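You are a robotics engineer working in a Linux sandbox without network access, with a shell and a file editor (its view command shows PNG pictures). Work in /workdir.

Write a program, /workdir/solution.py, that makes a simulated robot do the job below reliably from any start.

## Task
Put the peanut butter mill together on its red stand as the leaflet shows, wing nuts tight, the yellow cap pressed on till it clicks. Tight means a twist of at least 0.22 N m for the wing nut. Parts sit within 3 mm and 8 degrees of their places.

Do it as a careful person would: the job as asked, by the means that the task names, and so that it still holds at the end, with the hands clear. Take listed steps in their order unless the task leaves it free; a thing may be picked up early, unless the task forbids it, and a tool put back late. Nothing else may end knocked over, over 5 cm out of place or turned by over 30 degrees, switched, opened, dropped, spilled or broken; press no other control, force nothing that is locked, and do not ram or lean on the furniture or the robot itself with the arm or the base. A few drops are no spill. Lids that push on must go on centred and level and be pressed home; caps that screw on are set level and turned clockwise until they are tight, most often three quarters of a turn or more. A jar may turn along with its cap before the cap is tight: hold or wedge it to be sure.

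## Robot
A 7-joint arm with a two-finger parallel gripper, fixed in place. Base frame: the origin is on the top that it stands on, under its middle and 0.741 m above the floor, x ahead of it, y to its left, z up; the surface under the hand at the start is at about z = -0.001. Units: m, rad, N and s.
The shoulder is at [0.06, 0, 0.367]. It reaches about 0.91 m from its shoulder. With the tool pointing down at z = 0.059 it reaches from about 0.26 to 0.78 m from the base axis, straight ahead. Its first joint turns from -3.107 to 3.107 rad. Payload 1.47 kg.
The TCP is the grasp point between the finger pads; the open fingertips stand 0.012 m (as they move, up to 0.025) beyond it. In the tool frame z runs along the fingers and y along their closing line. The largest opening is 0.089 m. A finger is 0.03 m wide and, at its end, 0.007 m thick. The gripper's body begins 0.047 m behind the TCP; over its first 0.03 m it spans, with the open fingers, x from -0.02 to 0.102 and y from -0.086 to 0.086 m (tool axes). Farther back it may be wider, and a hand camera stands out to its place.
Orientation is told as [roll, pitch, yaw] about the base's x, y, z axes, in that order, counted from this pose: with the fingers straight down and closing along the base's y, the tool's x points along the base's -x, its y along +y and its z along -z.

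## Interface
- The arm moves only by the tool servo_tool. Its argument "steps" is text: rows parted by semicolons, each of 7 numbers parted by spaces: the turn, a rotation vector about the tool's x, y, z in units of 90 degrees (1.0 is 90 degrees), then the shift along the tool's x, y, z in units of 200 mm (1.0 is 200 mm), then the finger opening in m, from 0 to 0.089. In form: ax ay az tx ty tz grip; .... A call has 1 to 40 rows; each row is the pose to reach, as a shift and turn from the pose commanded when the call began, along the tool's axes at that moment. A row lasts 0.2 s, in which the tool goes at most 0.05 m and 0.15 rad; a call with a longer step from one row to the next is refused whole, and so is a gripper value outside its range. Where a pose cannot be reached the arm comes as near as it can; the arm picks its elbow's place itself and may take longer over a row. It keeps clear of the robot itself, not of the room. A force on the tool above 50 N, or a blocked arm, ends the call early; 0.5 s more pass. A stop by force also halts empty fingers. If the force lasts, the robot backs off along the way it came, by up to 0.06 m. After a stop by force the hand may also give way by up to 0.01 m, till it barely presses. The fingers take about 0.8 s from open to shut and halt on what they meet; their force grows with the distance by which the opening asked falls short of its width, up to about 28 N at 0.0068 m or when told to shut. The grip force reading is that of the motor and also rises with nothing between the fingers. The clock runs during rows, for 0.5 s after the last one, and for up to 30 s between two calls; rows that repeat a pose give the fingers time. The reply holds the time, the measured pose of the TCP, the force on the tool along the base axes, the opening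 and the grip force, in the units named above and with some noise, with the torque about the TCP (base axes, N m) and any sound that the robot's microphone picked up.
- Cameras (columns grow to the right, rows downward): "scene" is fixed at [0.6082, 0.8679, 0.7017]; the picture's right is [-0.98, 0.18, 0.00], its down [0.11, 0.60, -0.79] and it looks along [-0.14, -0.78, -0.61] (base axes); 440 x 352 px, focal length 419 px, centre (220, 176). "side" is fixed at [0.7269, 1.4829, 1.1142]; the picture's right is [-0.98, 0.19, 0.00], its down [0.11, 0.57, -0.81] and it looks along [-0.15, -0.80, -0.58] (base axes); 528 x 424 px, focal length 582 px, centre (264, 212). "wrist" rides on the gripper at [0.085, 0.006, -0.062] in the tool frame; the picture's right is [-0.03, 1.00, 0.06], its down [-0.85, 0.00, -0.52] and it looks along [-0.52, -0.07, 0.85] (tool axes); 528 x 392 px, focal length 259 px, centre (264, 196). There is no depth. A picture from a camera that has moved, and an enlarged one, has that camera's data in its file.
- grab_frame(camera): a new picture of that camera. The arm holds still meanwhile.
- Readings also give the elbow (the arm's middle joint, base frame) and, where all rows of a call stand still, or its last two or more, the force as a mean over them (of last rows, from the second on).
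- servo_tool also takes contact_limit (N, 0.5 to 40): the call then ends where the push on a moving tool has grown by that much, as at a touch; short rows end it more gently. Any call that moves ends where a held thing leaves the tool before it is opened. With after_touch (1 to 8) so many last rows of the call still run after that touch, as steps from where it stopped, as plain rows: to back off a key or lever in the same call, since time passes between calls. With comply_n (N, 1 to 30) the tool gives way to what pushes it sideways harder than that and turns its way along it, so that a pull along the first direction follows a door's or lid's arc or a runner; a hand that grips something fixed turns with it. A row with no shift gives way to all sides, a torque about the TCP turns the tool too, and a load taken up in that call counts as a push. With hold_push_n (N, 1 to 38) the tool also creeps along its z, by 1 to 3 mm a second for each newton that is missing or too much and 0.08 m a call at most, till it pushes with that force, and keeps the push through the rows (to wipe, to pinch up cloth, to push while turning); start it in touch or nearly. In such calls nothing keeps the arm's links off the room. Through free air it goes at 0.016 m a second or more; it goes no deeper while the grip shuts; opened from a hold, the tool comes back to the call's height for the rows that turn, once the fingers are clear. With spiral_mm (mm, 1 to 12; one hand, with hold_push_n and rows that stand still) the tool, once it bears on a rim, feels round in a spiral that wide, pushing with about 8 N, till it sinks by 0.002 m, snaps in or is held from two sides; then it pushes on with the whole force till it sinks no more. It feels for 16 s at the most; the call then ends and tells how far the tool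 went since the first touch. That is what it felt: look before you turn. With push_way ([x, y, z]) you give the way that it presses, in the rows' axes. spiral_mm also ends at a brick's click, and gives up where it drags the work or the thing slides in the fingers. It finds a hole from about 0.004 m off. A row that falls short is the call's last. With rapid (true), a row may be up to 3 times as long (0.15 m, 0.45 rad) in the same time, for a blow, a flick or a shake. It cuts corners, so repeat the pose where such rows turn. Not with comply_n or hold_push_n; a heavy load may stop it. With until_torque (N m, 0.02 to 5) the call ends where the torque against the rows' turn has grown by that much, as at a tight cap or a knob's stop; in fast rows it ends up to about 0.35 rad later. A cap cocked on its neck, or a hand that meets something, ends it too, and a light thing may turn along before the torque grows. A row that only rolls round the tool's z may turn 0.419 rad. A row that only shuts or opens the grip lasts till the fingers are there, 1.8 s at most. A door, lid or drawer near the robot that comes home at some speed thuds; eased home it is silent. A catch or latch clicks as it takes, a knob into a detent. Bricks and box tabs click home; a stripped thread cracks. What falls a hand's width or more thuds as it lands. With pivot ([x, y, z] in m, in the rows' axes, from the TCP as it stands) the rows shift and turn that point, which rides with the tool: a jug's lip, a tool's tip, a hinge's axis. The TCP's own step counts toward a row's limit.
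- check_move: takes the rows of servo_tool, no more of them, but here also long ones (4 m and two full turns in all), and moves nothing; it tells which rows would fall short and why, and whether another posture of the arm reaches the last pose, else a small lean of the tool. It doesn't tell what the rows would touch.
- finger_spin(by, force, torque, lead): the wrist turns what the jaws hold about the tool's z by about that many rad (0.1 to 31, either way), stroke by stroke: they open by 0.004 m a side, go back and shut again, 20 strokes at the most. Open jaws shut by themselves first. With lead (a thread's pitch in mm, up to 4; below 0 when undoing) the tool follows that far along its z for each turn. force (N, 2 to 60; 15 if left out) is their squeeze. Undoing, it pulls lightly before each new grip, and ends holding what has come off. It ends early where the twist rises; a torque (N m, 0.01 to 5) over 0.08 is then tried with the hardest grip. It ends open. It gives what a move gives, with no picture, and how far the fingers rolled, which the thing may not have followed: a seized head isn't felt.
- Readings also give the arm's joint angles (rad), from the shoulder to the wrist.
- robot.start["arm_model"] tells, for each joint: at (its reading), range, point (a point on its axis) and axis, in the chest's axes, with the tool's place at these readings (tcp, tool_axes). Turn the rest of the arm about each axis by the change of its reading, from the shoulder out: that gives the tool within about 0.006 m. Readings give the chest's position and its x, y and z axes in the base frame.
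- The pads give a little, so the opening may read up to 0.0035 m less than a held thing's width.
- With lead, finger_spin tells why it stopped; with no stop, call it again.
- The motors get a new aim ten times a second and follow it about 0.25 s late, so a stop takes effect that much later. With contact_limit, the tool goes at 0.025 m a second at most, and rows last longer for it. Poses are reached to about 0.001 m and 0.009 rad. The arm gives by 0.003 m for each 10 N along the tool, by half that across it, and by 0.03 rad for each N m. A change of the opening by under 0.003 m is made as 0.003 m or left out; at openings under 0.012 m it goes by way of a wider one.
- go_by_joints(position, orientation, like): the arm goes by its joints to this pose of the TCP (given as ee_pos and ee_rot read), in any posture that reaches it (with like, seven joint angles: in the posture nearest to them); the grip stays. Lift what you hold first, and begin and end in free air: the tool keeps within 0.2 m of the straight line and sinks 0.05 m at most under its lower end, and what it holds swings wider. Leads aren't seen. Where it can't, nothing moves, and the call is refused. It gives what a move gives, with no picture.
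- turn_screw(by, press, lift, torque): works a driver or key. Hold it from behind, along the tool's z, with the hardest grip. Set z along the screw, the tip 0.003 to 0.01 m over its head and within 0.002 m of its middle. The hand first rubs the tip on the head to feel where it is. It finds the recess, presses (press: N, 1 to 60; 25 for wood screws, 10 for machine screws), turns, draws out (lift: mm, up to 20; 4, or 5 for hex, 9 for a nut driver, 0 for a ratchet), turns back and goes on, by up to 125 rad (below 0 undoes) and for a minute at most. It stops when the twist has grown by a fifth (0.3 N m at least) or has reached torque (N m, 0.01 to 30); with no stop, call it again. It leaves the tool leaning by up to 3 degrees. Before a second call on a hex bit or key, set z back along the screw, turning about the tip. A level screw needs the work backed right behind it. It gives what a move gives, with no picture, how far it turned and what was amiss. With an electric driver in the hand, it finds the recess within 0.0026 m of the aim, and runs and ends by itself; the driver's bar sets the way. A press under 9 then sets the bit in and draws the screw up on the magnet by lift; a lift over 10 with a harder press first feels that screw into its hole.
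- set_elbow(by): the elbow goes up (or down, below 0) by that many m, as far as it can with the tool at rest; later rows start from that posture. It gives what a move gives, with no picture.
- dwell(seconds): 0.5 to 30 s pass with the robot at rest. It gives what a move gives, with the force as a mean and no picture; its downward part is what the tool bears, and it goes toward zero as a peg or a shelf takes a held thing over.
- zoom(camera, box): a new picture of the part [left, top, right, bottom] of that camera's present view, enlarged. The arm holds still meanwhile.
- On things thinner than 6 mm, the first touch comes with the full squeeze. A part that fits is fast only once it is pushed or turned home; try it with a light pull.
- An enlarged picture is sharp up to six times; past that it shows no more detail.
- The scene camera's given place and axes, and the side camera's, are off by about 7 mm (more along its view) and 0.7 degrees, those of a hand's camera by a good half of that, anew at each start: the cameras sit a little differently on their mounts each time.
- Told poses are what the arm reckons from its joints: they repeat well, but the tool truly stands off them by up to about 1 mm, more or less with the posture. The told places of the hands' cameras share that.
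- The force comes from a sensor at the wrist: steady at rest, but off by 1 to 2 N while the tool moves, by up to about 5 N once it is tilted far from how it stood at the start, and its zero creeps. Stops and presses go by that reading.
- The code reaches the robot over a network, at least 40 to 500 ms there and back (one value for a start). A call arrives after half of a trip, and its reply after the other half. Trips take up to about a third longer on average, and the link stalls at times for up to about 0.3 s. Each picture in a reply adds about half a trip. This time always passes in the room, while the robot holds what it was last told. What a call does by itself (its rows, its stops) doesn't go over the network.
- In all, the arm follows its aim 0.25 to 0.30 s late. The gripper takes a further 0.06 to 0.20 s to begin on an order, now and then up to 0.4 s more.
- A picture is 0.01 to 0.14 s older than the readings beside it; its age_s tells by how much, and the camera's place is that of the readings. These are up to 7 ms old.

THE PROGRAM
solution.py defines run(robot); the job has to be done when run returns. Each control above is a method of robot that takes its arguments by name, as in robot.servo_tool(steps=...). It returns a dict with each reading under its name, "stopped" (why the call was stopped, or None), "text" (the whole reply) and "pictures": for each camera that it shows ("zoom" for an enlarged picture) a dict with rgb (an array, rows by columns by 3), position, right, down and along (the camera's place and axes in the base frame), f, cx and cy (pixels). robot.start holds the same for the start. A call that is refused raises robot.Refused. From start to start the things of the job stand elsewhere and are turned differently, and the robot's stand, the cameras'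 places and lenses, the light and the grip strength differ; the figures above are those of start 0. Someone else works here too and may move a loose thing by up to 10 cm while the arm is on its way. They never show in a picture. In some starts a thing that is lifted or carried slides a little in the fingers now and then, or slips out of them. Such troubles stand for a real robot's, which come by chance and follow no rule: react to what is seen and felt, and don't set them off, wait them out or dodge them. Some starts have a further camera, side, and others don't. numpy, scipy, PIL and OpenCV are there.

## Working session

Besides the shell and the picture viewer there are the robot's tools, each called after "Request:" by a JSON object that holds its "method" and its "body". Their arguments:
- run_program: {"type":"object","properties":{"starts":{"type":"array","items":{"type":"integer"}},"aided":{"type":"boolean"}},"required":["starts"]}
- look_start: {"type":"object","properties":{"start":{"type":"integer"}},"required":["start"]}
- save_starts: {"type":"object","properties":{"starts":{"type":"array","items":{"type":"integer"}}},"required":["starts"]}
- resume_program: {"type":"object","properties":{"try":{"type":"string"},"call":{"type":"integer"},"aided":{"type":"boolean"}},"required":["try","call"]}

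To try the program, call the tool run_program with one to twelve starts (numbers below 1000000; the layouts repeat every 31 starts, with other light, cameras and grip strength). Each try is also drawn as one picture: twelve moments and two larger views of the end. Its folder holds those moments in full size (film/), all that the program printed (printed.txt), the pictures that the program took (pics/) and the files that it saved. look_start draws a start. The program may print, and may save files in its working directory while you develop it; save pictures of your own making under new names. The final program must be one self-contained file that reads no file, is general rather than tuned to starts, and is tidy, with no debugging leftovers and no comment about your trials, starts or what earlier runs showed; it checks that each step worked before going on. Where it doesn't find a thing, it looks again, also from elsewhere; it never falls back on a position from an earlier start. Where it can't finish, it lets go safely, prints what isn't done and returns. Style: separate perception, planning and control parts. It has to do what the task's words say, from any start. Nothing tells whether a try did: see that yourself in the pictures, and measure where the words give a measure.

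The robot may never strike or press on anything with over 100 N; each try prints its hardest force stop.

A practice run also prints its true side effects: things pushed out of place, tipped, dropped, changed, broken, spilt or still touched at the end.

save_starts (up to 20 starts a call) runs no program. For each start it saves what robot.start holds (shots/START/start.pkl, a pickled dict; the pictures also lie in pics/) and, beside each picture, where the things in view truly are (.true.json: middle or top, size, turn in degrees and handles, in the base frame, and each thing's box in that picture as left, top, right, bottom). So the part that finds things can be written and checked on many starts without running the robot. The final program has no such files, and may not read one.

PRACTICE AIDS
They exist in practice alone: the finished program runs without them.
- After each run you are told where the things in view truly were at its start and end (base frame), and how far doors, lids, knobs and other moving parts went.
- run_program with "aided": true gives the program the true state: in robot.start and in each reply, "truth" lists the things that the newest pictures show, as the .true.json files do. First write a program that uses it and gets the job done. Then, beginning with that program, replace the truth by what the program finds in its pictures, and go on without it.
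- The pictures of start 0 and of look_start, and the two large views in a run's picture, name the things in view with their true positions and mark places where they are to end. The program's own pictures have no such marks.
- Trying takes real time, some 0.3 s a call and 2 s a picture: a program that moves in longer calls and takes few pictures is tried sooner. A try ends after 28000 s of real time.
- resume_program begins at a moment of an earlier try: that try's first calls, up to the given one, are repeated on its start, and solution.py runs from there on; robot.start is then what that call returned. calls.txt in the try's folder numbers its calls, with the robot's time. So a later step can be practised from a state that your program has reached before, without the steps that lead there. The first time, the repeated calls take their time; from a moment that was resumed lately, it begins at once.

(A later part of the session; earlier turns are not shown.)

```bash
cd /workdir && cat src/35_survey.py
```

```text
# =============================================================================
# Perception: the survey of the table
# =============================================================================

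class Chart:
    """A square grid on a level plane."""

    def __init__(self, middle, half, cell):
        self.corner, self.cell, self.count = middle - half * (X + Y), cell, int(2 * half / cell)

    def points(self, cells):
        return self.corner + np.asarray(cells, float) @ [X, Y] * self.cell

    def cells(self, points):
        return (points - self.corner)[..., :2] / self.cell

    def draw(self, view, image):
        """An image of that view as it falls on the plane."""
        lens = np.array([[view.f, 0, view.centre[0]], [0, view.f, view.centre[1]], Z])
        plane = np.column_stack([X * self.cell, Y * self.cell, self.corner - view.pose.p])
        return cv2.warpPerspective(image, lens @ view.pose.R.T @ plane, (self.count,) * 2,
                                   flags=cv2.INTER_LINEAR | cv2.WARP_INVERSE_MAP)

    def peaks(self, image, apart, least):
        """The places of the image's peaks, highest first."""
        image = image.astype(np.float32)
        while image.max() > least:
            cell = cv2.minMaxLoc(image)[3]
            yield self.points(cell)
            cv2.circle(image, cell, int(apart / self.cell), least - 1, -1)


def find_stand(views, near):
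    """The stand, from the reddest places that the views show, or None."""
    chart = Chart(near * [1, 1, 0] + 0.07 * Z, 0.6, 5 * MM)
    red = seen = 0
    for view in views:
        mask = chart.draw(view, view.open_pixels())
        red, seen = red + mask * (chart.draw(view, view.smooth(2.2)) @ [1, -1, 0]), seen + mask
    red = cv2.blur(red / np.maximum(seen, 1), (19, 19))
    for place in itertools.islice(chart.peaks(red, 0.08, 0.1), 4):
        guesses = [Body(STAND, Pose(place - 0.075 * Z, turn(Z * yaw)), 0.96) for yaw in circle(30)]
        fits = [refine(body, views, reach=8 * MM, x=0.02, y=0.02, z=0.003, yaw=0.2, scale=0.03)
                for _, body in scan(guesses, views, 0.05, 6 * MM, keep=4)]
        score, stand = max(((support(fit, views)[0], fit) for fit in fits), key=lambda pair: pair[0])
        if score > 0.35:
            return stand
    return None


def grain_matches(views, chart):
    """Pairs of views, with the pixels at which both show the same spots of the table's grain."""
    grid = np.array(list(itertools.product(range(20, chart.count - 20, 32), repeat=2)), np.float32)
    maps = []
    for view in views:
        tones = chart.draw(view, view.smooth(0.5).mean(2))
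        detail = tones - cv2.GaussianBlur(tones, (0, 0), 4)
        detail /= np.sqrt(cv2.GaussianBlur(detail ** 2, (0, 0), 4)) + 1e-3
        free = sample(cv2.erode(chart.draw(view, view.open_pixels()), np.ones((35, 35))), grid) > 0
        maps.append((view, np.clip(128 + 40 * detail, 0, 255).astype(np.uint8), free))
    for (a, map_a, free_a), (b, map_b, free_b) in itertools.combinations(maps, 2):
        cells = grid[free_a & free_b]
        if len(cells) < 10:
            continue
        moved, found, error = cv2.calcOpticalFlowPyrLK(map_a, map_b, cells, None, winSize=(31, 31), maxLevel=2)
        good = (found.ravel() > 0) & (error.ravel() < 22)
        if good.sum() >= 5:
            yield a, a.project(chart.points(cells[good])), b, b.project(chart.points(moved[good]))


def calibrate(views, middle, table_z=None):
    """The camera's offset from its told pose, and the table's height, at which the views agree."""
    def adopt(numbers):
        correction = Pose(numbers[:3], turn(numbers[3:6]))
        for view in views:
            view.pose = view.told @ correction
        return correction, numbers[6] if table_z is None else table_z

    def misfit(numbers):
        z = adopt(numbers)[1]
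        gaps = [(a.on_level(in_a, z) - b.on_level(in_b, z))[:, :2].ravel() for a, in_a, b, in_b in matches]
        return np.concatenate([*gaps, 0.03 * numbers]) / MM

    numbers = np.zeros(7)
    for cell, tolerance in ((4 * MM, 2.0), (2.5 * MM, 0.6), (1.5 * MM, 0.3), (1.5 * MM, 0.3)):
        matches = list(grain_matches(views, Chart(np.r_[middle[:2], adopt(numbers)[1]], 0.45, cell)))
        numbers = least_squares(misfit, numbers, loss="cauchy", f_scale=tolerance, x_scale=MM).x
    return adopt(numbers)


def find_leaflet(views, stand):
    """The leaflet, which stands behind the stand and faces it, or None."""
    best = 0.4, None
    for x, y in itertools.product((0, -0.12, 0.12, -0.24, 0.24), (0.34, 0.46)):
        place = stand.pose.apply(x * X + y * Y)
        guesses = [Body(LEAFLET, Pose(place, turn(Z * (stand.pose.yaw + yaw))), scale)
                   for yaw in np.arange(-0.2, 0.21, 0.05) for scale in (0.94, 1.0, 1.06)]
        for _, guess in scan(guesses, views, 0.09, 12 * MM, keep=3):
            fit = refine(guess, views, reach=0.02, x=0.05, y=0.05, yaw=0.2, scale=0.1)
            best = max(best, (support(fit, views)[0], fit), key=lambda pair: pair[0])
        if best[0] > 0.75:
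            break
    return best[1]


def middle_value(layers):
    """The median of the layers where they are not NaN, and 0 where all are."""
    layers = np.sort(layers, 0)
    count = np.isfinite(layers).sum(0, keepdims=True)
    pair = [np.take_along_axis(layers, np.maximum(count - k, 0) // 2, 0)[0] for k in (0, 1)]
    return np.nan_to_num(sum(pair) / 2)


def find_table_edge(views, stand, fixed):
    """The corners of the wooden top round the stand."""
    chart = Chart(stand.pose.p, 0.8, 5 * MM)
    warmth = middle_value([np.where(chart.draw(view, view.open_pixels(fixed)),
                                    chart.draw(view, view.smooth(1.5)) @ [1, 0, -1], np.nan) for view in views])
    near = slice(chart.count // 2 - 40, chart.count // 2 + 40)
    wood = np.uint8(warmth > 0.65 * np.percentile(warmth[near, near], 60))
    labels = cv2.connectedComponents(cv2.morphologyEx(wood, cv2.MORPH_OPEN, np.ones((13, 13))))[1]
    top = labels == np.bincount(labels[near, near].ravel())[1:].argmax() + 1
    return chart.points(cv2.boxPoints(cv2.minAreaRect(cv2.findNonZero(np.uint8(top)))))


class TableMap:
    """The table's colours, scaled so that bare wood varies by about 1, where no known body covers it."""

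    def __init__(self, views, chart, corners, known):
        top = np.zeros((chart.count,) * 2, np.uint8)
        cv2.fillConvexPoly(top, np.int32(chart.cells(corners)), 1)
        layers = [np.full((*top.shape, 3), np.nan, np.float32)]
        for view in views:
            mask = cv2.erode(top & chart.draw(view, view.open_pixels(known)), None) > 0
            if mask.sum() > 500:
                tones = chart.draw(view, view.smooth(0.5))
                layers.append(np.where(mask[..., None], tones - np.median(tones[mask], 0), np.nan))
        self.chart, self.seen = chart, np.isfinite(layers).any(0)[..., 0]
        colours = middle_value(layers)[tuple(distance_transform_edt(~self.seen, return_indices=True)[1])]
        wood = (colours - cv2.blur(colours, (21, 21)))[self.seen][::3]
        for _ in range(6):
            spread = wood.T @ wood / (len(wood) + 1) + 0.01 ** 2 * np.eye(3) + 0.04 ** 2
            whiten = np.linalg.cholesky(np.linalg.inv(spread))
            wood = wood[norm(wood @ whiten) < 3]
        self.colours = np.uint8(np.clip(128 + 4 * colours @ whiten, 0, 255))

    def spots(self, radius):
        """Places where a patch of about that radius stands out, the clearest first."""
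        cells = radius / self.chart.cell
        around = cv2.medianBlur(self.colours, int(2 * cells) * 2 + 1)
        contrast = np.minimum(norm(np.float32(self.colours) - around) / 4, 6) * self.seen
        return self.chart.peaks(cv2.GaussianBlur(contrast, (0, 0), 0.3 * cells), 1.1 * radius, 1.6)


def clearest(views, place, others, count=4):
    """The views that show a place from nearest, one for each camera position."""
    ring = place + 0.01 * Z + 0.015 * towards(circle(6))
    chosen = []
    for view in sorted(views, key=lambda v: (round(norm(v.pose.p - place), 2), norm(v.project(place) - v.size / 2))):
        if len(chosen) < count and all(norm(view.pose.p - v.pose.p) > 0.02 for v in chosen):
            seen = view.shows(view.project(ring), 10)
            for body in (view.hand, *others):
                seen = seen & ~body.hides(ring, view.pose.p) if seen.any() else seen
            if seen.sum() >= 4:
                chosen.append(view)
    return chosen


def likeness(kind, body, views, others):
    """How much the pictures look like that kind of thing in the body's place (up to 1)."""
    score, share = support(body, views, others)
    seen = colour(body, views, others)
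    off = np.abs(seen - np.clip(seen, *np.transpose([kind.lightness, kind.warmth]))).sum()
    return score * min(1.0, share / 0.35) - min(0.4, 2 * off)


def best_fit(kind, guesses, views, others, reach, grain):
    """The likeness and the body of the best guess, once slid over the table and refined."""
    rolling = {"pitch": 0.1} if kind.period and abs(guesses[0].pose.tilt - np.pi / 2) < 0.1 else {}
    fits = [refine(guess, views, others, 1.5 * grain, turn(Z * guess.pose.yaw), x=0.01, y=0.01, yaw=0.3, **rolling)
            for _, guess in scan(guesses, views, reach, grain, others, keep=2)]
    return max(((likeness(kind, fit, views, others), fit) for fit in fits), key=lambda pair: pair[0])


SEEN, SURE = 0.5, 0.72
SMALL = 0.025


@dataclass(eq=False)
class Part:
    """A loose thing; its body is None while its place is not known."""
    kind: Kind
    body: Body = None
    fitted: bool = False
    misses: int = 0
    lost_at: list = field(default_factory=list)


class Scene:
    """What is known of the table and of the things on it."""

    def __init__(self, stand, leaflet, views):
        self.stand, self.scale, self.table_z = stand, stand.scale, stand.pose.p[2]
        self.fixed = [stand, leaflet, Body(ROBOT_BASE, Pose())]
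        self.wall = Body(WALL, leaflet.pose)
        self.corners = find_table_edge(views, stand, self.fixed)
        self.parts = [Part(kind) for kind in KINDS for _ in range(kind.count)]

    def bodies(self, *but):
        return self.fixed + [part.body for part in self.parts if part.body and part not in but]

    def of_kind(self, kind):
        return [part for part in self.parts if part.kind is kind]

    def missing(self, *kinds):
        return [part for part in self.parts if part.kind in kinds and not part.body]

    def match(self, kind, posture, place, views, others, reach):
        """The likeness and the body of a thing that rests in that posture within reach of a place."""
        radius = kind.shape.radius
        grain = np.clip(0.08 * radius, 1.5 * MM, 5 * MM)
        period = kind.period if abs(posture[2, 2]) > 0.99 else 2 * np.pi
        count = 3 if period == HEX else max(1, int(np.ceil(period * radius / grain / 2.5)))
        guesses = [kind.resting(place, turn(Z * yaw) @ posture, self.scale) for yaw in circle(count, period)]
        return best_fit(kind, guesses, views, others, reach, grain)

    def identify(self, coarse, fine, middle, half, fallen):
        """Looks for the missing parts in a square of the table; if fallen, on any of their faces."""
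        chart = Chart(np.r_[middle[:2], self.table_z], half, 2 * MM)
        for kinds, radius, reach, tries in (((UPPER, HOPPER, PLATE, BLOCK), 0.045, 0.04, 6),
                                            ((CRANK, SPINDLE), 0.022, 0.075, 12),
                                            ((WORM, BUSH, RING, NUT, CAP, SPACER, SPRING), 0.013, 0.018, 14)):
            self.spot_spindle(fine)
            parts, finds = self.missing(*kinds), []
            if not parts:
                continue
            spots = TableMap(coarse, chart, self.corners, self.bodies()).spots(radius)
            for place in itertools.islice(spots, tries + 2 * len(parts)):
                views = clearest(fine, place, self.bodies())
                if not views or not self.missing(*kinds) or self.is_taken(place):
                    continue
                here = [(*self.match(kind, posture, place, views, self.bodies(), reach), kind) for kind in kinds
                        if self.missing(kind) for posture in kind.postures[:None if fallen else 1]]
                self.assign(here, SURE)
                finds += here
            self.assign(finds, SEEN)

    def is_taken(self, place):
        return any(norm((part.body.skin - place)[:, :2]).min() < 6 * MM for part in self.parts
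                   if part.body and not part.fitted)

    def assign(self, finds, least):
        for score, body, kind in sorted(finds, key=lambda find: -find[0]):
            for part in self.missing(kind)[:1]:
                doubted = any(norm(place - body.middle) < 0.012 for place in part.lost_at)
                if score > (SURE if doubted else least) and not any(body.overlaps(b) for b in self.bodies()):
                    part.body = body

    def spot_spindle(self, views):
        """Looks for the missing spindle in its block."""
        block = self.of_kind(BLOCK)[0].body
        for part in self.missing(SPINDLE) if block else ():
            views = clearest(views, block.point(0, 0, 90), self.fixed)
            guesses = [Body(SPINDLE.shape, Pose(block.point(0, 0, 5), turn(Z * yaw)), self.scale)
                       for yaw in circle(4, HEX)]
            if views:
                score, body = best_fit(SPINDLE, guesses, views, self.bodies(), 3 * MM, 1.5 * MM)
                part.body = body if score > 0.4 else None

    def forget(self, part):
        if part.body:
            part.lost_at.append(part.body.middle)
        part.body = None

    def refit(self, part, view, fallen=False):
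        """Corrects a loose part's pose from a close picture; forgets the part if it is not there."""
        kind, body, others = part.kind, part.body, self.bodies(part)
        score, fit = 0, None
        if not fallen:
            yaws = circle(8, HEX) - HEX / 2 if kind.period == HEX and body.pose.tilt < 0.1 else [0]
            guesses = [body.at(body.pose @ Pose(R=turn(Z * yaw))) for yaw in yaws]
            score, fit = best_fit(kind, guesses, [view], others, 7 * MM, 1 * MM)
        if score < SURE or kind is NUT:
            rival = max((self.match(kind, posture, body.ground, [view], others, 0.025) for posture in kind.postures),
                        key=lambda pair: pair[0])
            if rival[0] > max(SEEN, score + 0.03):
                score, fit = rival
        if score > 0.4:
            part.body = fit
        else:
            self.forget(part)
        return part.body is not None

    def review(self, views):
        """Forgets the loose parts that the views show to be gone."""
        for part in self.parts:
            near = part.body and not part.fitted and clearest(views, part.body.middle, self.bodies(part))
            if near and support(part.body, near, self.bodies(part))[1] > 0.5:
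                if best_fit(part.kind, [part.body], near, self.bodies(part), 3 * MM, 1.5 * MM)[0] < 0.35:
                    self.forget(part)

    def fit_over(self, part, seat, views, heights=(0,)):
        """The likeness and the body of a part that is about its seat, or by any of these heights over it."""
        yaws = circle(12, np.pi) if part.kind is NUT else (0, 0.2, -0.2) if part.kind is UPPER else (0,)
        sags = (0, 0.035, 0.07, 0.1) if part.kind is CRANK else (0,)
        guesses = [seat.at(seat.pose @ Pose(height * Z, turn(Z * yaw + Y * sag)))
                   for yaw, sag, height in itertools.product(yaws, sags, heights)]
        return best_fit(part.kind, guesses, views, self.bodies(part), 6 * MM, 1 * MM)

    def spot_seated(self, part, seat, views):
        """Looks whether a part that was let go on its seat is there; forgets it if not."""
        score, body = self.fit_over(part, seat, views)
        shift, angle = seat.pose.apart(body.pose)
        part.fitted = score > 0.4 and shift < 4 * MM and (part.kind is not UPPER or angle < 0.05)
        part.body = body
        if not part.fitted:
            self.forget(part)

    def spot_threaded(self, part, seat, rise, views):
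        """Looks for a missing part on its way down to its seat, which is that long."""
        views = clearest(views, seat.middle + 0.01 * Z, self.fixed)
        score, body = self.fit_over(part, seat, views, np.arange(0, rise + 1 * MM, 2 * MM)) if views else (0, None)
        if score > 0.58:
            part.body = body
            if seat.pose.apart(body.pose)[0] < 3.5 * MM:
                self.spot_seated(part, seat, views)

    def spot_on_mill(self, part, views):
        """Looks for a missing small part on the level faces of the stand and of what is fitted to it."""
        def has(kind):
            return self.of_kind(kind)[0].fitted

        finds, top = [], 106.8 if has(UPPER) else 96.7 if has(PLATE) else BOWL_FLOOR
        places = [*(towards(circle(12)) * [62, 46, 0] + 10 * Z), *(towards(circle(7)) * 32 + top * Z)]
        for place in (self.stand.point(*place) for place in places if part.kind.shape.radius < SMALL):
            if near := clearest(views, place, self.bodies()):
                finds += [(*self.match(part.kind, posture, place, near, self.bodies(), 0.024), part.kind)
                          for posture in part.kind.postures]
        self.assign(finds, 0.6)
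```

```bash
cd /workdir && cat src/50_plan.py src/60_control.py
```

```text
# =============================================================================
# Planning: the arm's reach, the hand's room, routes and grasps
# =============================================================================

class ArmModel:
    """Forward and inverse kinematics from the model that the robot tells."""

    def __init__(self, start):
        model = start["arm_model"]
        chest = Pose(np.array(start["chest position"]),
                     turn(turn_vector(np.array(start["chest axes"]).T)))
        self.home = np.array(model["at"])
        self.low, self.high = np.array(model["range"]).T + [[0.06], [-0.06]]
        self.low[3] = 0.52
        self.low[6] += 0.12
        self.high[6] -= 0.12
        self.points = chest.apply(np.array(model["point"]))
        self.axes = unit(np.array(model["axis"]) @ chest.R.T)
        self.tool = chest @ Pose(np.array(model["tcp"]),
                                 turn(turn_vector(np.array(model["tool_axes"]).T)))
        self.shoulder = self.points[0]

    def forward(self, joints):
        """The tool's pose, and a point on each joint's axis and that axis."""
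        link, points, axes = Pose(), [], []
        for point, axis, angle in zip(self.points, self.axes, joints - self.home):
            points.append(link.apply(point))
            axes.append(link.R @ axis)
            rotation = turn(axis * angle)
            link = link @ Pose(point - rotation @ point, rotation)
        return link @ self.tool, np.array(points), np.array(axes)

    def bearing(self, point):
        return heading(point - self.shoulder)

    def span(self, point):
        return norm((point - self.shoulder)[..., :2])

    def awkwardness(self, joints):
        """Grows from 0 to 1 as a joint nears its limit or the wrist straightens."""
        slack = min((joints - self.low).min(), (self.high - joints).min(), abs(joints[5]))
        return max(0.0, 1 - slack / 0.3)

    def solve(self, pose):
        """Joint angles for the pose, with the elbow up and little twist in the arm, or None."""
        wrist, found = pose.p - 0.25 * pose.R[:, 2], []
        bearing = self.bearing(wrist)
        roll = wrap(bearing - heading(pose.R[:, 1]) - np.pi / 2)
        for shoulder, elbow, bend in ((0.2, 1.8, 0.9), (0.7, 2.4, -1.2)) if norm(wrist - self.shoulder) < 0.725 else ():
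            if not found or abs(found[0][4]) > np.pi / 2:
                joints = self.settle(pose, [bearing, shoulder, 0, elbow, 0, bend, roll], afresh=True)
                found += [] if joints is None else [joints]
        return min(found, key=lambda joints: abs(joints[4]), default=None)

    def settle(self, pose, seed, afresh=False):
        """Joint angles for the pose that are near the seed, or None."""
        joints = np.array(seed, float)
        twist = np.array([0, 0, 1.0, 0, 0.6, 0, 0])
        for round_ in range(40):
            tool, points, axes = self.forward(joints)
            error = np.r_[pose.p - tool.p, 0.3 * cv2.Rodrigues(pose.R @ tool.R.T)[0].ravel()]
            if round_ > 8 * afresh and np.abs(error).max() < 1e-4:
                break
            rates = np.vstack([np.cross(axes, tool.p - points).T, 0.3 * axes.T])
            ease = -0.7 * twist * joints * (round_ < 8)
            step = ease + rates.T @ np.linalg.solve(rates @ rates.T + 1e-5 * np.eye(6), error - rates @ ease)
            joints += step / max(1.0, np.abs(step).max() / 0.4)
        else:
            return None
        if afresh:
            joints[6] = wrap(joints[6])
        return joints if self.allows(joints, points) else None

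    def allows(self, joints, points):
        return ((joints > self.low) & (joints < self.high)).all() and norm((points[3] - CAMERA_POST)[:2]) > 0.11


PAD_HALF = 16 * MM
FULL_OPENING = 89 * MM


def fingertip(opening):
    """How far the fingertips stand beyond the TCP."""
    return np.interp(opening / MM, (0, 10, 20, 30, 40, 55, 70, 89),
                     (24.4, 25.2, 25.4, 25.1, 24.2, 22.1, 18.7, 12.1)) * MM


@lru_cache(maxsize=None)
def finger_boxes(opening_mm):
    """The fingers and their links as boxes in the tool frame (mm)."""
    y, tip = opening_mm / 2, fingertip(opening_mm * MM) / MM
    one = [(-16, 16, y, y + 7.5, tip - 41, tip), (-9, 9, y + 7, y + 15, tip - 45, tip - 8),
           (-14.5, 14.5, min(y + 4, 22), y + 19, -50, tip - 40), (-7, 7, y + 17, y + 35, -70, tip - 46),
           (-7, 7, y + 30, min(y + 52, 87), -95, tip - 58)]
    return np.array(one + [(x0, x1, -y1, -y0, z0, z1) for x0, x1, y0, y1, z0, z1 in one])


@lru_cache(maxsize=None)
def finger_shape(opening_mm):
    return Shape(*(box(*b, step=20) for b in finger_boxes(opening_mm)), box(-26, 26, -53, 53, -90, -47, step=20))


class Room:
    """Tells how much room the hand, the arm and a held thing have among some bodies."""

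    def __init__(self, bodies, table_z, camera):
        self.points = np.vstack([b.skin for b in bodies])
        self.tree = cKDTree(self.points)
        self.table_z = table_z
        x, y, z = camera.apply(-16 * MM * Z) / MM
        self.bulk = np.array([(-26, 26, -53, 53, -85, -47), (-37, 37, -53, 53, -150, -85),
                              (-58, -33, -18, 18, -121, -82), (30, x, y - 12, y + 12, -130, z - 5),
                              (x - 19, x + 19, y - 17, y + 17, z - 19, z + 19), (-44, 44, -58, 58, -300, -150)])

    def hand_boxes(self, opening):
        """The middles and half sizes of the hand's boxes, and how much bigger each one counts."""
        fingers = finger_boxes(round(opening / MM))
        boxes = np.vstack([fingers, self.bulk]) * MM
        spare = np.r_[np.zeros(len(fingers)), np.full(len(self.bulk), 3 * MM)]
        return (boxes[:, ::2] + boxes[:, 1::2]) / 2, (boxes[:, 1::2] - boxes[:, ::2]) / 2, spare

    def over_table(self, tool, opening):
        """How high each of the hand's boxes is over the table."""
        middles, halves, spare = self.hand_boxes(opening)
        return tool.apply(middles)[:, 2] - halves @ np.abs(tool.R[2]) - spare - self.table_z

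    def for_hand(self, tool, opening, enough=0.03):
        """The least gap round the hand; the fingers may come as near to the table as they like."""
        heights = self.over_table(tool, opening)
        if heights.min() < 0:
            return heights.min()
        middles, halves, spare = self.hand_boxes(opening)
        centres, gap = tool.apply(middles), min(enough, heights[spare > 0].min())
        nearest = self.tree.query(centres, distance_upper_bound=0.25)[0] - norm(halves) - spare
        for k in np.argsort(nearest):
            if nearest[k] > gap or gap < 0:
                break
            near = self.tree.query_ball_point(centres[k], norm(halves[k]) + gap + spare[k] + 1e-6)
            out = np.abs(tool.local(self.points[near]) - middles[k]) - halves[k]
            gap = min(gap, (norm(np.maximum(out, 0)) + np.minimum(out.max(1), 0)).min() - spare[k])
        return gap

    def for_points(self, points, enough=0.03):
        return min(enough, self.tree.query(points, distance_upper_bound=enough)[0].min())

    def for_arm(self, joint_points, enough=0.03):
        thickness = 0.075
        return self.for_points(np.linspace(joint_points[3], joint_points[5], 8), enough + thickness) - thickness


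def even_legs(model, a, b, tipping, depth=4):
    """Postures from a on to b between which the tool does not dip, nor tip by more than that; or None."""
    first, last = model.forward(a)[0], model.forward(b)[0]

    def evened(share):
        tool = model.forward(a + share * (b - a))[0]
        up = unit(first.R[2] + share * (last.R[2] - first.R[2]))
        height = max(tool.p[2], first.p[2] + share * (last.p[2] - first.p[2]))
        pose = Pose(np.r_[tool.p[:2], height], between(tool.R @ up, Z) @ tool.R)
        return pose, max(np.divide(tool.apart(pose), (0.04, tipping)))

    if max(evened(share)[1] for share in (0.25, 0.5, 0.75)) < 1:
        return [b]
    halfway = model.settle(evened(0.5)[0], (a + b) / 2) if depth else None
    before = halfway is not None and even_legs(model, a, halfway, tipping, depth - 1)
    after = before and even_legs(model, halfway, b, tipping, depth - 1)
    return before + after if after else None


def plan_route(model, room, start, goal, opening, load=None):
    """Postures that lead from start to goal in straight joint moves through free air, or None.

    The load is a held body, placed in the tool frame; it is kept as steady as the way allows.
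    """
    def gap(joints):
        tool, points, _ = model.forward(joints)
        gaps = [room.for_hand(tool, opening), room.for_arm(points),
                tool.apply(fingertip(opening) * Z)[2] - room.table_z]
        if load is not None:
            skin = tool.apply(load.skin[::5])
            gaps += [room.for_points(skin), skin[:, 2].min() - room.table_z]
        return min(gaps)

    def detours(joints):
        tool = model.forward(joints)[0]
        inner = model.shoulder + 0.42 * towards(model.bearing(tool.p))
        places = [np.r_[(tool.p + inner)[:2] / 2, 0.33], np.r_[inner[:2], 0.47], tool.p + 0.1 * Z, tool.p + 0.22 * Z,
                  *(tool.p + 0.06 * Z + 0.06 * towards(circle(6)))]
        options = [model.settle(Pose(place, tool.R), joints) for place in places]
        options.append(model.solve(Pose(places[1], leaning(model.bearing(tool.p), 0.4))))
        return [option for option in options if option is not None and gap(option) > 0.01]

    def length(a, b):
        return np.abs(b - a) @ [0.6, 0.6, 0.4, 0.5, 0.25, 0.3, 0.15]

    @lru_cache(maxsize=None)
    def free_legs(a, b, tipping, margin):
        legs = even_legs(model, nodes[a], nodes[b], tipping) or ([nodes[b]] if tipping > 1 else [])
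        postures = [p + share * (q - p) for p, q in zip([nodes[a], *legs], legs)
                    for share in spaced(length(p, q), 0.035, 2)]
        for k in np.argsort(np.arange(len(postures)) % 4):
            need = min(margin, 0.7 * gaps[a] + 0.002 * k, 0.7 * gaps[b] + 0.002 * (len(postures) - 1 - k))
            if gap(postures[k]) < need:
                return []
        return legs

    nodes = np.array([start, goal, *detours(start), *detours(goal)])
    gaps = [gap(node) for node in nodes]
    for tipping, margin in ((0.12, 0.025), (0.12, 0.012), (0.3, 0.012), (3, 0.006)):
        costs = 0.2 + length(nodes[:, None], nodes)
        while (onward := dijkstra(costs, indices=1, return_predecessors=True)[1])[0] >= 0:
            node, route = 0, []
            while node != 1 and (legs := free_legs(node, onward[node], tipping if load else 3, margin)):
                node, route = onward[node], route + legs
            if node == 1:
                return route
            costs[node, onward[node]] = costs[onward[node], node] = np.inf
    return None


# =============================================================================
# Control
# =============================================================================

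class Setback(Exception):
    """A step did not work out; it may be tried again."""


class Arm:
    """Moves the arm and keeps track of its readings and of the pose last commanded."""

    def __init__(self, robot):
        self.robot = robot
        self.model = ArmModel(robot.start)
        self.opening = min(robot.start["grip_width"], FULL_OPENING)
        self.has_clicked = False
        self.read(robot.start)
        self.aim = self.tool

    def read(self, reply):
        self.tool = Pose(np.array(reply["ee_pos"]),
                         Rotation.from_euler("xyz", reply["ee_rot"]).as_matrix() @ TOOL_DOWN)
        self.joints = np.array(reply["joint angles"])
        self.force = np.array(reply.get("mean force", reply["ft_force"]))
        self.torque = np.array(reply["moment"])
        self.width = reply["grip_width"]
        self.has_clicked |= bool(re.search("heard: .*(click|snap)", reply["text"]))
        self.stopped = reply["stopped"] or ("out of reach" if "out of reach" in reply["text"] else None)

    @property
    def is_holding(self):
        return self.width > self.opening + 2 * MM

    def servo(self, poses, **options):
        """One servo call through these poses; tells whether it ran to its end."""
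        begin, end, rows = self.aim, poses[-1], []
        for pose in poses:
            step = begin.inverse() @ pose
            numbers = (*turn_vector(step.R) / (np.pi / 2), *step.p / 0.2, min(self.opening, 0.0888))
            rows.append(" ".join(f"{n:.6f}" for n in numbers))
        try:
            self.read(self.robot.servo_tool(steps="; ".join(rows), **options))
        except self.robot.Refused as refusal:
            raise Setback(f"a move was refused ({refusal})")
        way = end.p - begin.p
        if not self.stopped:
            self.aim = end if norm(self.tool.p - end.p) < 4 * MM or norm(self.force) > 4 else self.tool
        elif "on the row's line" in self.stopped and begin.apart(end)[1] < 0.02:
            self.aim = begin.blend(end, (self.tool.p - begin.p) @ way / max(way @ way, 1e-12))
        else:
            self.aim = self.tool
        return not self.stopped

    def follow(self, poses, **options):
        return all(self.servo(poses[k:k + 40], **options) for k in range(0, len(poses), 40))

    def line(self, *corners, step=0.03):
        """Poses in short steps from the present aim through the corners."""
        poses = []
        for a, b in zip((self.aim, *corners), corners):
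            count = int(max(np.divide(a.apart(b), (step, 0.12)))) + 1
            poses += [a.blend(b, (k + 1) / count) for k in range(count)]
        return poses

    def move(self, pose, step=0.03, rest=0, **options):
        return self.follow(self.line(pose, step=step) + [pose] * rest, **options)

    def feel(self, pose, limit, step=4 * MM):
        """Moves slowly towards the pose; tells whether it got there without a touch."""
        return self.move(pose, step, contact_limit=limit)

    def grip(self, opening):
        opening = float(np.clip(opening, 0, FULL_OPENING))
        if abs(opening - self.opening) > 1 * MM:
            self.opening = opening
            self.follow([self.aim] * 2)

    def swing_to(self, pose, joints, halvings=3):
        """Goes to a pose by the joints, in the given posture; in shorter legs if it is refused."""
        angles = Rotation.from_matrix(pose.R @ TOOL_DOWN).as_euler("xyz")
        try:
            self.read(self.robot.go_by_joints(position=pose.p.tolist(), orientation=angles.tolist(),
                                              like=joints.tolist()))
        except self.robot.Refused:
            halfway = (self.joints + joints) / 2
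            if not halvings or np.abs(joints - halfway).max() < 0.1:
                return self.move(pose)
            return (self.swing_to(self.model.forward(halfway)[0], halfway, halvings - 1)
                    and self.swing_to(pose, joints, halvings - 1))
        arrived = not self.stopped and self.tool.apart(pose)[0] < 5 * MM
        self.aim = pose if arrived else self.tool
        return arrived

    def travel(self, pose, room, load=None):
        """Goes to a pose through free air; tells whether it got there."""
        goal = self.model.solve(pose)
        route = goal is not None and plan_route(self.model, room, self.joints, goal, self.width, load)
        if not route:
            return False
        poses = [self.model.forward(joints)[0] for joints in route[:-1]] + [pose]
        return all(self.swing_to(*leg) for leg in zip(poses, route))
```

```bash
cd /workdir && cat src/52_grasp.py
```

```text
@dataclass(frozen=True)
class Step:
    """A step of the leaflet, in the stand's axes (mm).

    The part goes down at x. Its foot passes the ledges, heights at which it may catch
    on the mill, and ends at the height seat.
    """
    kind: Kind
    ledges: tuple
    seat: float
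    x: float = 0.0

    @property
    def entry(self):
        return self.ledges[0]

    @property
    def rise(self):
        """The length (m) of its way down."""
        return (self.entry - self.seat) * MM


SPINDLE_TOP, HEX_TOP, STUD_TOP = 207.4, 191.2, 136.0
STUDS = (-STUD_X, STUD_X)
STEPS = (Step(BUSH, (BOWL_FLOOR,), 44.3),
         Step(RING, (75,), 75),
         Step(SPINDLE, (83, 75), 47),
         Step(PLATE, (SPINDLE_TOP, HEX_TOP), 88),
         Step(WORM, (SPINDLE_TOP, HEX_TOP), 109.2),
         *(Step(SPACER, (STUD_TOP,), 80, x) for x in STUDS),
         Step(UPPER, (SPINDLE_TOP, STUD_TOP), 97.9),
         *(Step(SPRING, (STUD_TOP,), 106.8, x) for x in STUDS),
         *(Step(NUT, (STUD_TOP,), 131.2, x) for x in STUDS),
         Step(HOPPER, (SPINDLE_TOP, 123.3), 112.3),
         Step(CRANK, (SPINDLE_TOP, HEX_TOP), 175.2),
         Step(CAP, (SPINDLE_TOP,), 198.8))

PAD_SPOTS = np.array(list(itertools.product(np.arange(-14, 14.5, 2), [0], -np.arange(2, 32, 0.4)))) * MM


@dataclass(frozen=True)
class Grip:
    """A way to take a part (mm): the pads lie on two lines along its axis, from low to top.

    The lines are centred on x, in the part's axes, but for aside. The camera's side faces
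    any of the yaws, and the lines lie by any of the offsets off the pads' middle. The pads
    stay above floor. With a lean outside leans, the grip only serves to move the part about
    on the table. A rough grip takes the part as a lump, whichever way it lies, and may turn it.
    """
    width: float
    low: float
    top: float
    floor: float = None
    x: float = 0.0
    aside: float = 0.0
    yaws: tuple = tuple(circle(24))
    offsets: tuple = (0, 8, -8)
    leans: tuple = (-0.25, 0.85)
    rough: bool = False
    cost: float = 0.0

    def holds(self, body, yaw, axes, ground_z):
        """For each offset that holds firmly enough: the tool's best pose with these axes, and its cost."""
        across = towards(yaw + np.pi / 2)
        middle = self.x * X + self.aside * across
        lines = np.array([[body.point(*(middle + side * across + z * Z))
                           for z in self.top + spaced(6, 1) * (self.low - self.top)]
                          for side in (-self.width / 2, self.width / 2)])
        lines[..., 2] = np.maximum(lines[..., 2], ground_z + 3.55 * MM)
        tips = lines[:, 0].mean(0) - PAD_SPOTS @ axes.T
        corners = tips[:, None] + PAD_HALF * np.outer((-1, 1), axes[:, 0])
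        clear = (corners[..., 2] > ground_z + 1.5 * MM).all(1)
        if axes[:, 2] @ body.pose.R[:, 2] < -0.3:
            clear &= (body.pose.local(corners)[..., 2] > (self.floor or self.low) * body.scale * MM).all(1)
        on_pads = (lines - tips[:, None, None]) @ axes
        inside = np.minimum(PAD_HALF - np.abs(on_pads[..., 0]), -on_pads[..., 2])
        firmness = np.clip(inside / (3 * MM), 0, 1).mean(2).min(1) * clear
        merit = firmness + 2 * PAD_SPOTS[:, 2] + 20 * np.minimum(inside, 6 * MM).mean((1, 2))
        for offset in self.offsets:
            best = (merit - 8 * np.abs(on_pads[..., 0].mean((1, 2)) - offset * MM)).argmax()
            if firmness[best] > 0.15:
                yield (Pose(tips[best] - fingertip(self.width * body.scale * MM) * axes[:, 2], axes),
                       self.cost + 2 * (1 - firmness[best]) + 0.06 * abs(offset))


ACROSS, NO_LEAN = (np.pi / 2, -np.pi / 2), (9, 9)
GRIPS = {
    BUSH: [Grip(32, 23.4, 30.7), Grip(32, 21.7, 30.7, floor=2, leans=NO_LEAN), Grip(20, 1, 8, leans=NO_LEAN)],
    RING: [Grip(32, 1.5, 8)],
    SPINDLE: [Grip(12, 105, 130, floor=95, yaws=tuple(circle(6) + HEX / 2), leans=(-0.5, 1.2)),
              Grip(12, 70, 90, floor=60, yaws=ACROSS, leans=(0.6, 1.3), cost=1.5)],
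    PLATE: [Grip(28, 10.5, 21.2)],
    WORM: [Grip(21, 46, 66, floor=42), Grip(33, 12, 34, floor=4, leans=NO_LEAN, cost=2.0)],
    SPACER: [Grip(18, 6, 17.9, floor=2.5)],
    UPPER: [Grip(52, 11, 25.4)],
    SPRING: [Grip(15.7, 3, 15.7, floor=2)],
    NUT: [Grip(38, 12.6, 20.3, floor=-12, yaws=ACROSS, leans=(-1.4, 1.6)),
          Grip(17, 3, 10.8, floor=1.5, yaws=(0, np.pi), cost=1.0)],
    HOPPER: [*(Grip(5.3, 48.5, 59, aside=side * 47.35, offsets=(0,)) for side in (-1, 1)),
             Grip(42.6, 0.5, 1.5, leans=NO_LEAN)],
    CRANK: [Grip(14.6, 1.5, 7, x=38, yaws=(np.pi,)), Grip(25, 8.5, 20, cost=1.0),
            Grip(23.6, 25, 52, floor=10, x=103, leans=NO_LEAN, cost=2.0)],
    CAP: [Grip(22.9, 3, 13)],
}
ENDWAYS = Grip(21.6, 0, 0, leans=NO_LEAN, rough=True)
LEANS = (0, 0.2, -0.2, 0.4, -0.4, 0.55, -0.55, 0.67, 0.8, 0.95, 1.1)


def lump_grips(body):
    """Rough grips from all sides; the narrower the better."""
    skin, yaws = (body.skin - body.ground) / body.scale / MM, circle(24)
    across, height = skin @ towards(yaws + np.pi / 2).T, skin[:, 2].max()
    widths = np.ptp(across, axis=0)
    for yaw, width, edge in zip(yaws, widths, across.max(0)):
        yield Grip(width, 0.3 * height, 0.6 * height, floor=1.5, aside=edge - width / 2, yaws=(yaw,), offsets=(0,),
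                   leans=NO_LEAN, rough=True, cost=3 * width / widths.min() - 2)


def is_askew(part):
    """Whether it is a wing nut that lies with one wing on the table; a grip on its wings would flip it."""
    return part.kind is NUT and abs(part.body.pose.R[2, 0]) > 0.14


def holds(part):
    """The ways to hold a resting part: cost, grip and tool pose."""
    ground, pose = part.body.ground, part.body.pose
    grips = [] if is_askew(part) else GRIPS[part.kind]
    if part.kind is NUT or part.body.radius < SMALL and pose.tilt > 0.3:
        grips = [*grips, *lump_grips(part.body)]
    for grip in grips:
        body = part.body.at(Pose(ground)) if grip.rough else part.body
        for yaw, lean in itertools.product(grip.yaws, LEANS):
            axes = leaning(body.pose.yaw + yaw, lean)
            if abs(axes[:, 1] @ body.pose.R[:, 2]) < 0.1:
                yield from ((cost, grip, tool) for tool, cost in grip.holds(body, yaw, axes, ground[2]))


@dataclass
class Access:
    """The tool's poses from a grasp up into free air, and the opening that there is room for."""
    path: list
    opening: float
    cost: float


@dataclass
class Transfer:
    """How a part is taken, and put where the goal is."""
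    grip: Grip
    source: Access
    target: Access
    goal: Body
    cost: float


ROOMY = 6 * MM


def tightness(gap):
    """The cost of a gap that is less than roomy."""
    return 1.5 * (1 - gap / ROOMY) ** 2


def cheapest(options):
    return min(filter(None, options), key=lambda option: option.cost, default=None)


class Planner:
    """Chooses grasps and places for the parts of a scene."""

    def __init__(self, model, scene, camera):
        self.model, self.scene, self.camera = model, scene, camera
        self.bare = Room([scene.stand], scene.table_z, camera)

    def room(self, *but):
        return Room(self.scene.bodies(*but) + [self.scene.wall], self.scene.table_z, self.camera)

    def strain(self, tool):
        """A cost for how far the wrist leans and turns."""
        twist = wrap(heading(tool.R[:, 0]) - self.model.bearing(tool.p))
        return 0.6 * abs(tool.R[2, 0]) - 0.2 * tool.R[2, 0] + 0.02 * twist ** 2

    def access(self, room, tool, openings, rises, body=None):
        """The best way to the tool's pose, or None; on its way back it first goes up by any of the rises.

        The body is what it is to grasp there.
        """
        joints = self.model.solve(tool) if room.for_hand(tool, openings[-1], 1 * MM) > 0.8 * MM else None
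        if joints is None or room.for_arm(self.model.forward(joints)[1]) < 0.01:
            return None
        back, itself, found = -tool.R[:, 2], body and Room([body], -np.inf, self.camera), []
        if body and itself.for_hand(tool, openings[-1] - 4 * MM, 1 * MM) < 0:
            return None
        around = towards(heading(tool.R[:, 1]) + circle(8))
        least = tightness(room.for_hand(tool, openings[-1], ROOMY))
        ways = (0.06 * Z, 0.02 * Z + 0.08 * back, 0.09 * unit(back * [1, 1, 0.15]),
                *(0.06 * Z + 0.03 * around[::2]), *(0.03 * Z + 0.05 * around))
        for rank, (rise, way) in enumerate(itertools.product(rises, ways)):
            path, cost = [tool, tool.shifted(rise * Z), tool.shifted(rise * Z + way)], 0.2 * np.sqrt(rank)
            if found and cheapest(found).cost < cost + least or room.for_hand(path[-1], openings[-1], 0.013) < 0.012:
                continue
            if body and any(room.for_points(body.skin[::3] + rise * Z + share * way, 4 * MM) < 3 * MM
                            for share in spaced(8, 1)):
                continue
            postures = [joints, self.model.settle(path[1], joints), self.model.solve(path[2])]
            if any(q is None or np.abs(q - joints).max() > 1.0 for q in postures):
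                continue
            cost += 0.5 * max(self.model.awkwardness(q) for q in postures)
            poses = [tool] + [a.blend(b, share) for a, b in zip(path, path[1:])
                              for share in spaced(norm(b.p - a.p), 0.014)]
            for narrower, opening in enumerate(openings):
                gap = min(room.for_hand(pose, opening, ROOMY) for pose in poses)
                if gap > 1.2 * MM and not (body and any(itself.for_hand(pose, opening, 1 * MM) < 0.5 * MM
                                                        for pose in poses)):
                    found.append(Access(path, opening, cost + 0.4 * narrower + tightness(gap)))
                    if gap > 5 * MM:
                        return cheapest(found)
        return cheapest(found)

    def transfer(self, part, options, rise=0.016, spare=7):
        """A good transfer among the options (cost, grip, tool pose that takes, tool pose that lets go), or None.

        To let go, the fingers open by spare (mm) and then go up by rise.
        """
        room, lifts = self.room(part), self.lifts(part)
        known, best = {}, None

        def access(body, tool, grip, spares, rises):
            key = (np.round(np.r_[tool.p, tool.R.ravel()] * 1e4).astype(int).tobytes(), grip.width, spares)
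            if key not in known:
                openings = np.minimum((grip.width * body.scale + np.array(spares)) * MM, FULL_OPENING)
                known[key] = self.access(room, tool, openings, rises, body)
            return known[key]

        def is_better(cost):
            return not best or cost < best.cost - 0.1 - 0.004 * len(known)

        options = [(cost + self.strain(tool) + self.strain(end), grip, tool, end) for cost, grip, tool, end in options]
        for cost, grip, tool, end in sorted(options, key=lambda option: option[0]):
            source = is_better(cost) and access(part.body, tool, grip, (16, 7), lifts)
            if source and is_better(cost + source.cost):
                goal = part.body.at(end @ tool.inverse() @ part.body.pose)
                if target := access(goal, end, grip, (spare,), (rise,)):
                    best = cheapest([best, Transfer(grip, source, target, goal, cost + source.cost + target.cost)])
        return best

    def lifts(self, part):
        """By how much a part may rise before it moves aside: enough to come off what it is threaded on."""
        stand, foot = self.scene.stand, part.body.pose.p
        for step in STEPS:
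            mouth = stand.point(step.x, 0, step.entry)
            if step.kind is part.kind and norm((mouth - foot)[:2]) < 0.015:
                return (max(mouth[2] - foot[2], 0) + 0.01,)
        return (0.045,) if part.kind is SPINDLE and part.body.pose.tilt < 0.3 else (0.01, 0.003, 0.022)

    def seat(self, step):
        """The step's part as it sits in the end."""
        stand, spindle = self.scene.stand, self.scene.of_kind(SPINDLE)[0].body
        yaw = stand.pose.yaw
        if step.kind in (PLATE, WORM, CRANK):
            yaw += wrap(spindle.pose.yaw - yaw, HEX)
        return Body(step.kind.shape, Pose(stand.point(step.x, 0, step.seat), turn(Z * yaw)), stand.scale)

    def to_seat(self, part, step):
        """A transfer that takes the part straight to its seat, or None."""
        seat, options = self.seat(step), []
        count = round(2 * np.pi / step.kind.period) if step.kind.period and step.kind is not NUT else 24
        goals = [seat.pose.turned(Z * yaw) for yaw in circle(count)]
        for cost, grip, tool in holds(part) if part.body.pose.tilt < 1.8 else ():
            hold = part.body.pose.inverse() @ tool
            if grip.leans[0] <= lean_of(hold.R) <= grip.leans[1]:
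                options += [(cost, grip, tool, goal @ hold) for goal in goals]
        return self.transfer(part, options, step.rise * seat.scale + 0.016)

    def free_spots(self, part):
        """Roomy places on the table within easy reach, the best first."""
        scene = self.scene
        chart = Chart(scene.stand.pose.p, 0.45, 0.015)
        places = chart.points(np.dstack(np.meshgrid(*[np.arange(chart.count)] * 2)))
        things = np.vstack([body.skin[::4, :2] for body in scene.bodies(part)])
        sides = unit(np.roll(scene.corners, -1, 0) - scene.corners)
        inward = np.cross(Z, sides) * np.sign(np.cross(sides[0], sides[1])[2])
        inside = ((places[..., None, :] - scene.corners) * inward).sum(-1).min(-1)
        merit = (np.minimum(cKDTree(things).query(places[..., :2])[0], 0.13)
                 - 0.2 * np.abs(self.model.span(places) - 0.47) - 0.05 * norm(places - part.body.middle))
        usable = ((inside > 0.12) & (np.abs(self.model.span(places) - 0.47) < 0.17)
                  & (scene.wall.pose.local(places)[..., 1] < -0.08))
        return list(itertools.islice(chart.peaks(np.where(usable, merit, -1), 0.08, -0.5), 3))

    def releases(self, part, hold, lean, spot):
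        """Options that end a hold with that lean, as low over a spot as the part and the hand can go."""
        cost, grip, tool = hold
        grasp = part.body.pose.inverse() @ tool
        if -0.95 < lean < 1.58:
            rotation = leaning(self.model.bearing(spot), lean) @ grasp.R.T
            end = part.kind.resting(spot, rotation, part.body.scale).pose @ grasp
            drop = max(0.0, 1.4 * MM - self.bare.over_table(end, grip.width * part.body.scale * MM).min())
            for yaw in circle(12) if drop < 8 * MM else ():
                yield cost + 100 * drop, grip, tool, end.shifted(drop * Z).turned(Z * yaw, spot)

    def righting(self, part, ways, spot):
        """A transfer that tips the part into a more upright posture, or near enough to fall into it."""
        tilts = {round(Pose(R=posture).tilt, 3) for posture in part.kind.postures}
        tilts, options = [tilt for tilt in tilts if tilt < part.body.pose.tilt - 0.3], []
        for (cost, grip, tool), tilt, short, side in itertools.product(ways, tilts, (0, 0.2, 0.42), (1, -1)):
            if not grip.rough:
                lean = wrap(lean_of(part.body.pose.R.T @ tool.R) + side * (tilt + short))
                options += self.releases(part, (cost + 0.6 * tilt + 2 * short, grip, tool), lean, spot)
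        return self.transfer(part, options)

    def tipping(self, part, ways, spot):
        """A transfer that stands a wing nut on the end of its lower wing, from where it tips on to its foot."""
        if not is_askew(part):
            return None
        wings = part.body.pose.R[:, 0]
        axes = leaning(heading(wings * wings[2]), -0.04)
        tool = Pose(part.body.ground + 1.5 * MM * Z - fingertip(ENDWAYS.width * MM) * axes[:, 2], axes)
        return self.transfer(part, self.releases(part, (0, ENDWAYS, tool), 1.16, spot), spare=70)

    def moving(self, part, ways, spot):
        """A transfer that keeps the part's posture; if it lies, its top ends pointing away from the robot."""
        axis, outward = part.body.pose.R[:, 2], towards(self.model.bearing(spot))
        options = [option for hold in ways for option in self.releases(part, hold, lean_of(hold[2].R), spot)]
        return self.transfer(part, [(cost, grip, tool, end) for cost, grip, tool, end in options
                                    if outward @ end.R @ tool.R.T @ axis > 0.9 * norm(axis[:2]) - 0.2])

    def to_table(self, part):
        """A transfer that leaves the part more upright, or else where it is easier to take; or None."""
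        ways = list(holds(part))
        plans = (plan(part, ways, spot) for plan, spot in itertools.product(
            (self.tipping, self.righting, self.moving), self.free_spots(part)))
        return next(filter(None, plans), None)

    def aside(self, part, plan):
        """The transfer of a held part, changed to end on a free spot or else where it began."""
        room, tool = self.room(part), plan.source.path[0]
        leans = [lean_of(part.body.pose.R.T @ tool.R)] * (not plan.grip.rough) + [lean_of(tool.R)]
        for lean, spot in itertools.product(leans, self.free_spots(part) if part.kind is not SPINDLE else ()):
            for end in sorted((end for *_, end in self.releases(part, (0, plan.grip, tool), lean, spot)), key=self.strain):
                goal = part.body.at(end @ tool.inverse() @ part.body.pose)
                if access := self.access(room, end, [plan.target.opening], [0.016], goal):
                    return replace(plan, target=access, goal=goal)
        return replace(plan, target=plan.source, goal=part.body)

    def neighbours(self, part):
        """The loose parts that may be in the hand's way to this one, the nearest first."""
        gaps = {other: norm(other.body.skin - part.body.middle).min() for other in self.scene.parts
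                if other.body and not other.fitted and other is not part and other.kind not in (BLOCK, SPINDLE)}
        return sorted((other for other in gaps if gaps[other] < 0.1), key=gaps.get)

    def from_above(self, part, tips, yaws):
        """The best way for shut, upright fingers to that point on a fitted part, or None."""
        room = self.room(part)
        ways = [self.access(room, Pose(tips + fingertip(0) * Z, leaning(yaw)), [0.0], [0.008]) for yaw in yaws]
        return cheapest(way and replace(way, cost=way.cost + self.strain(way.path[0])) for way in ways)
```

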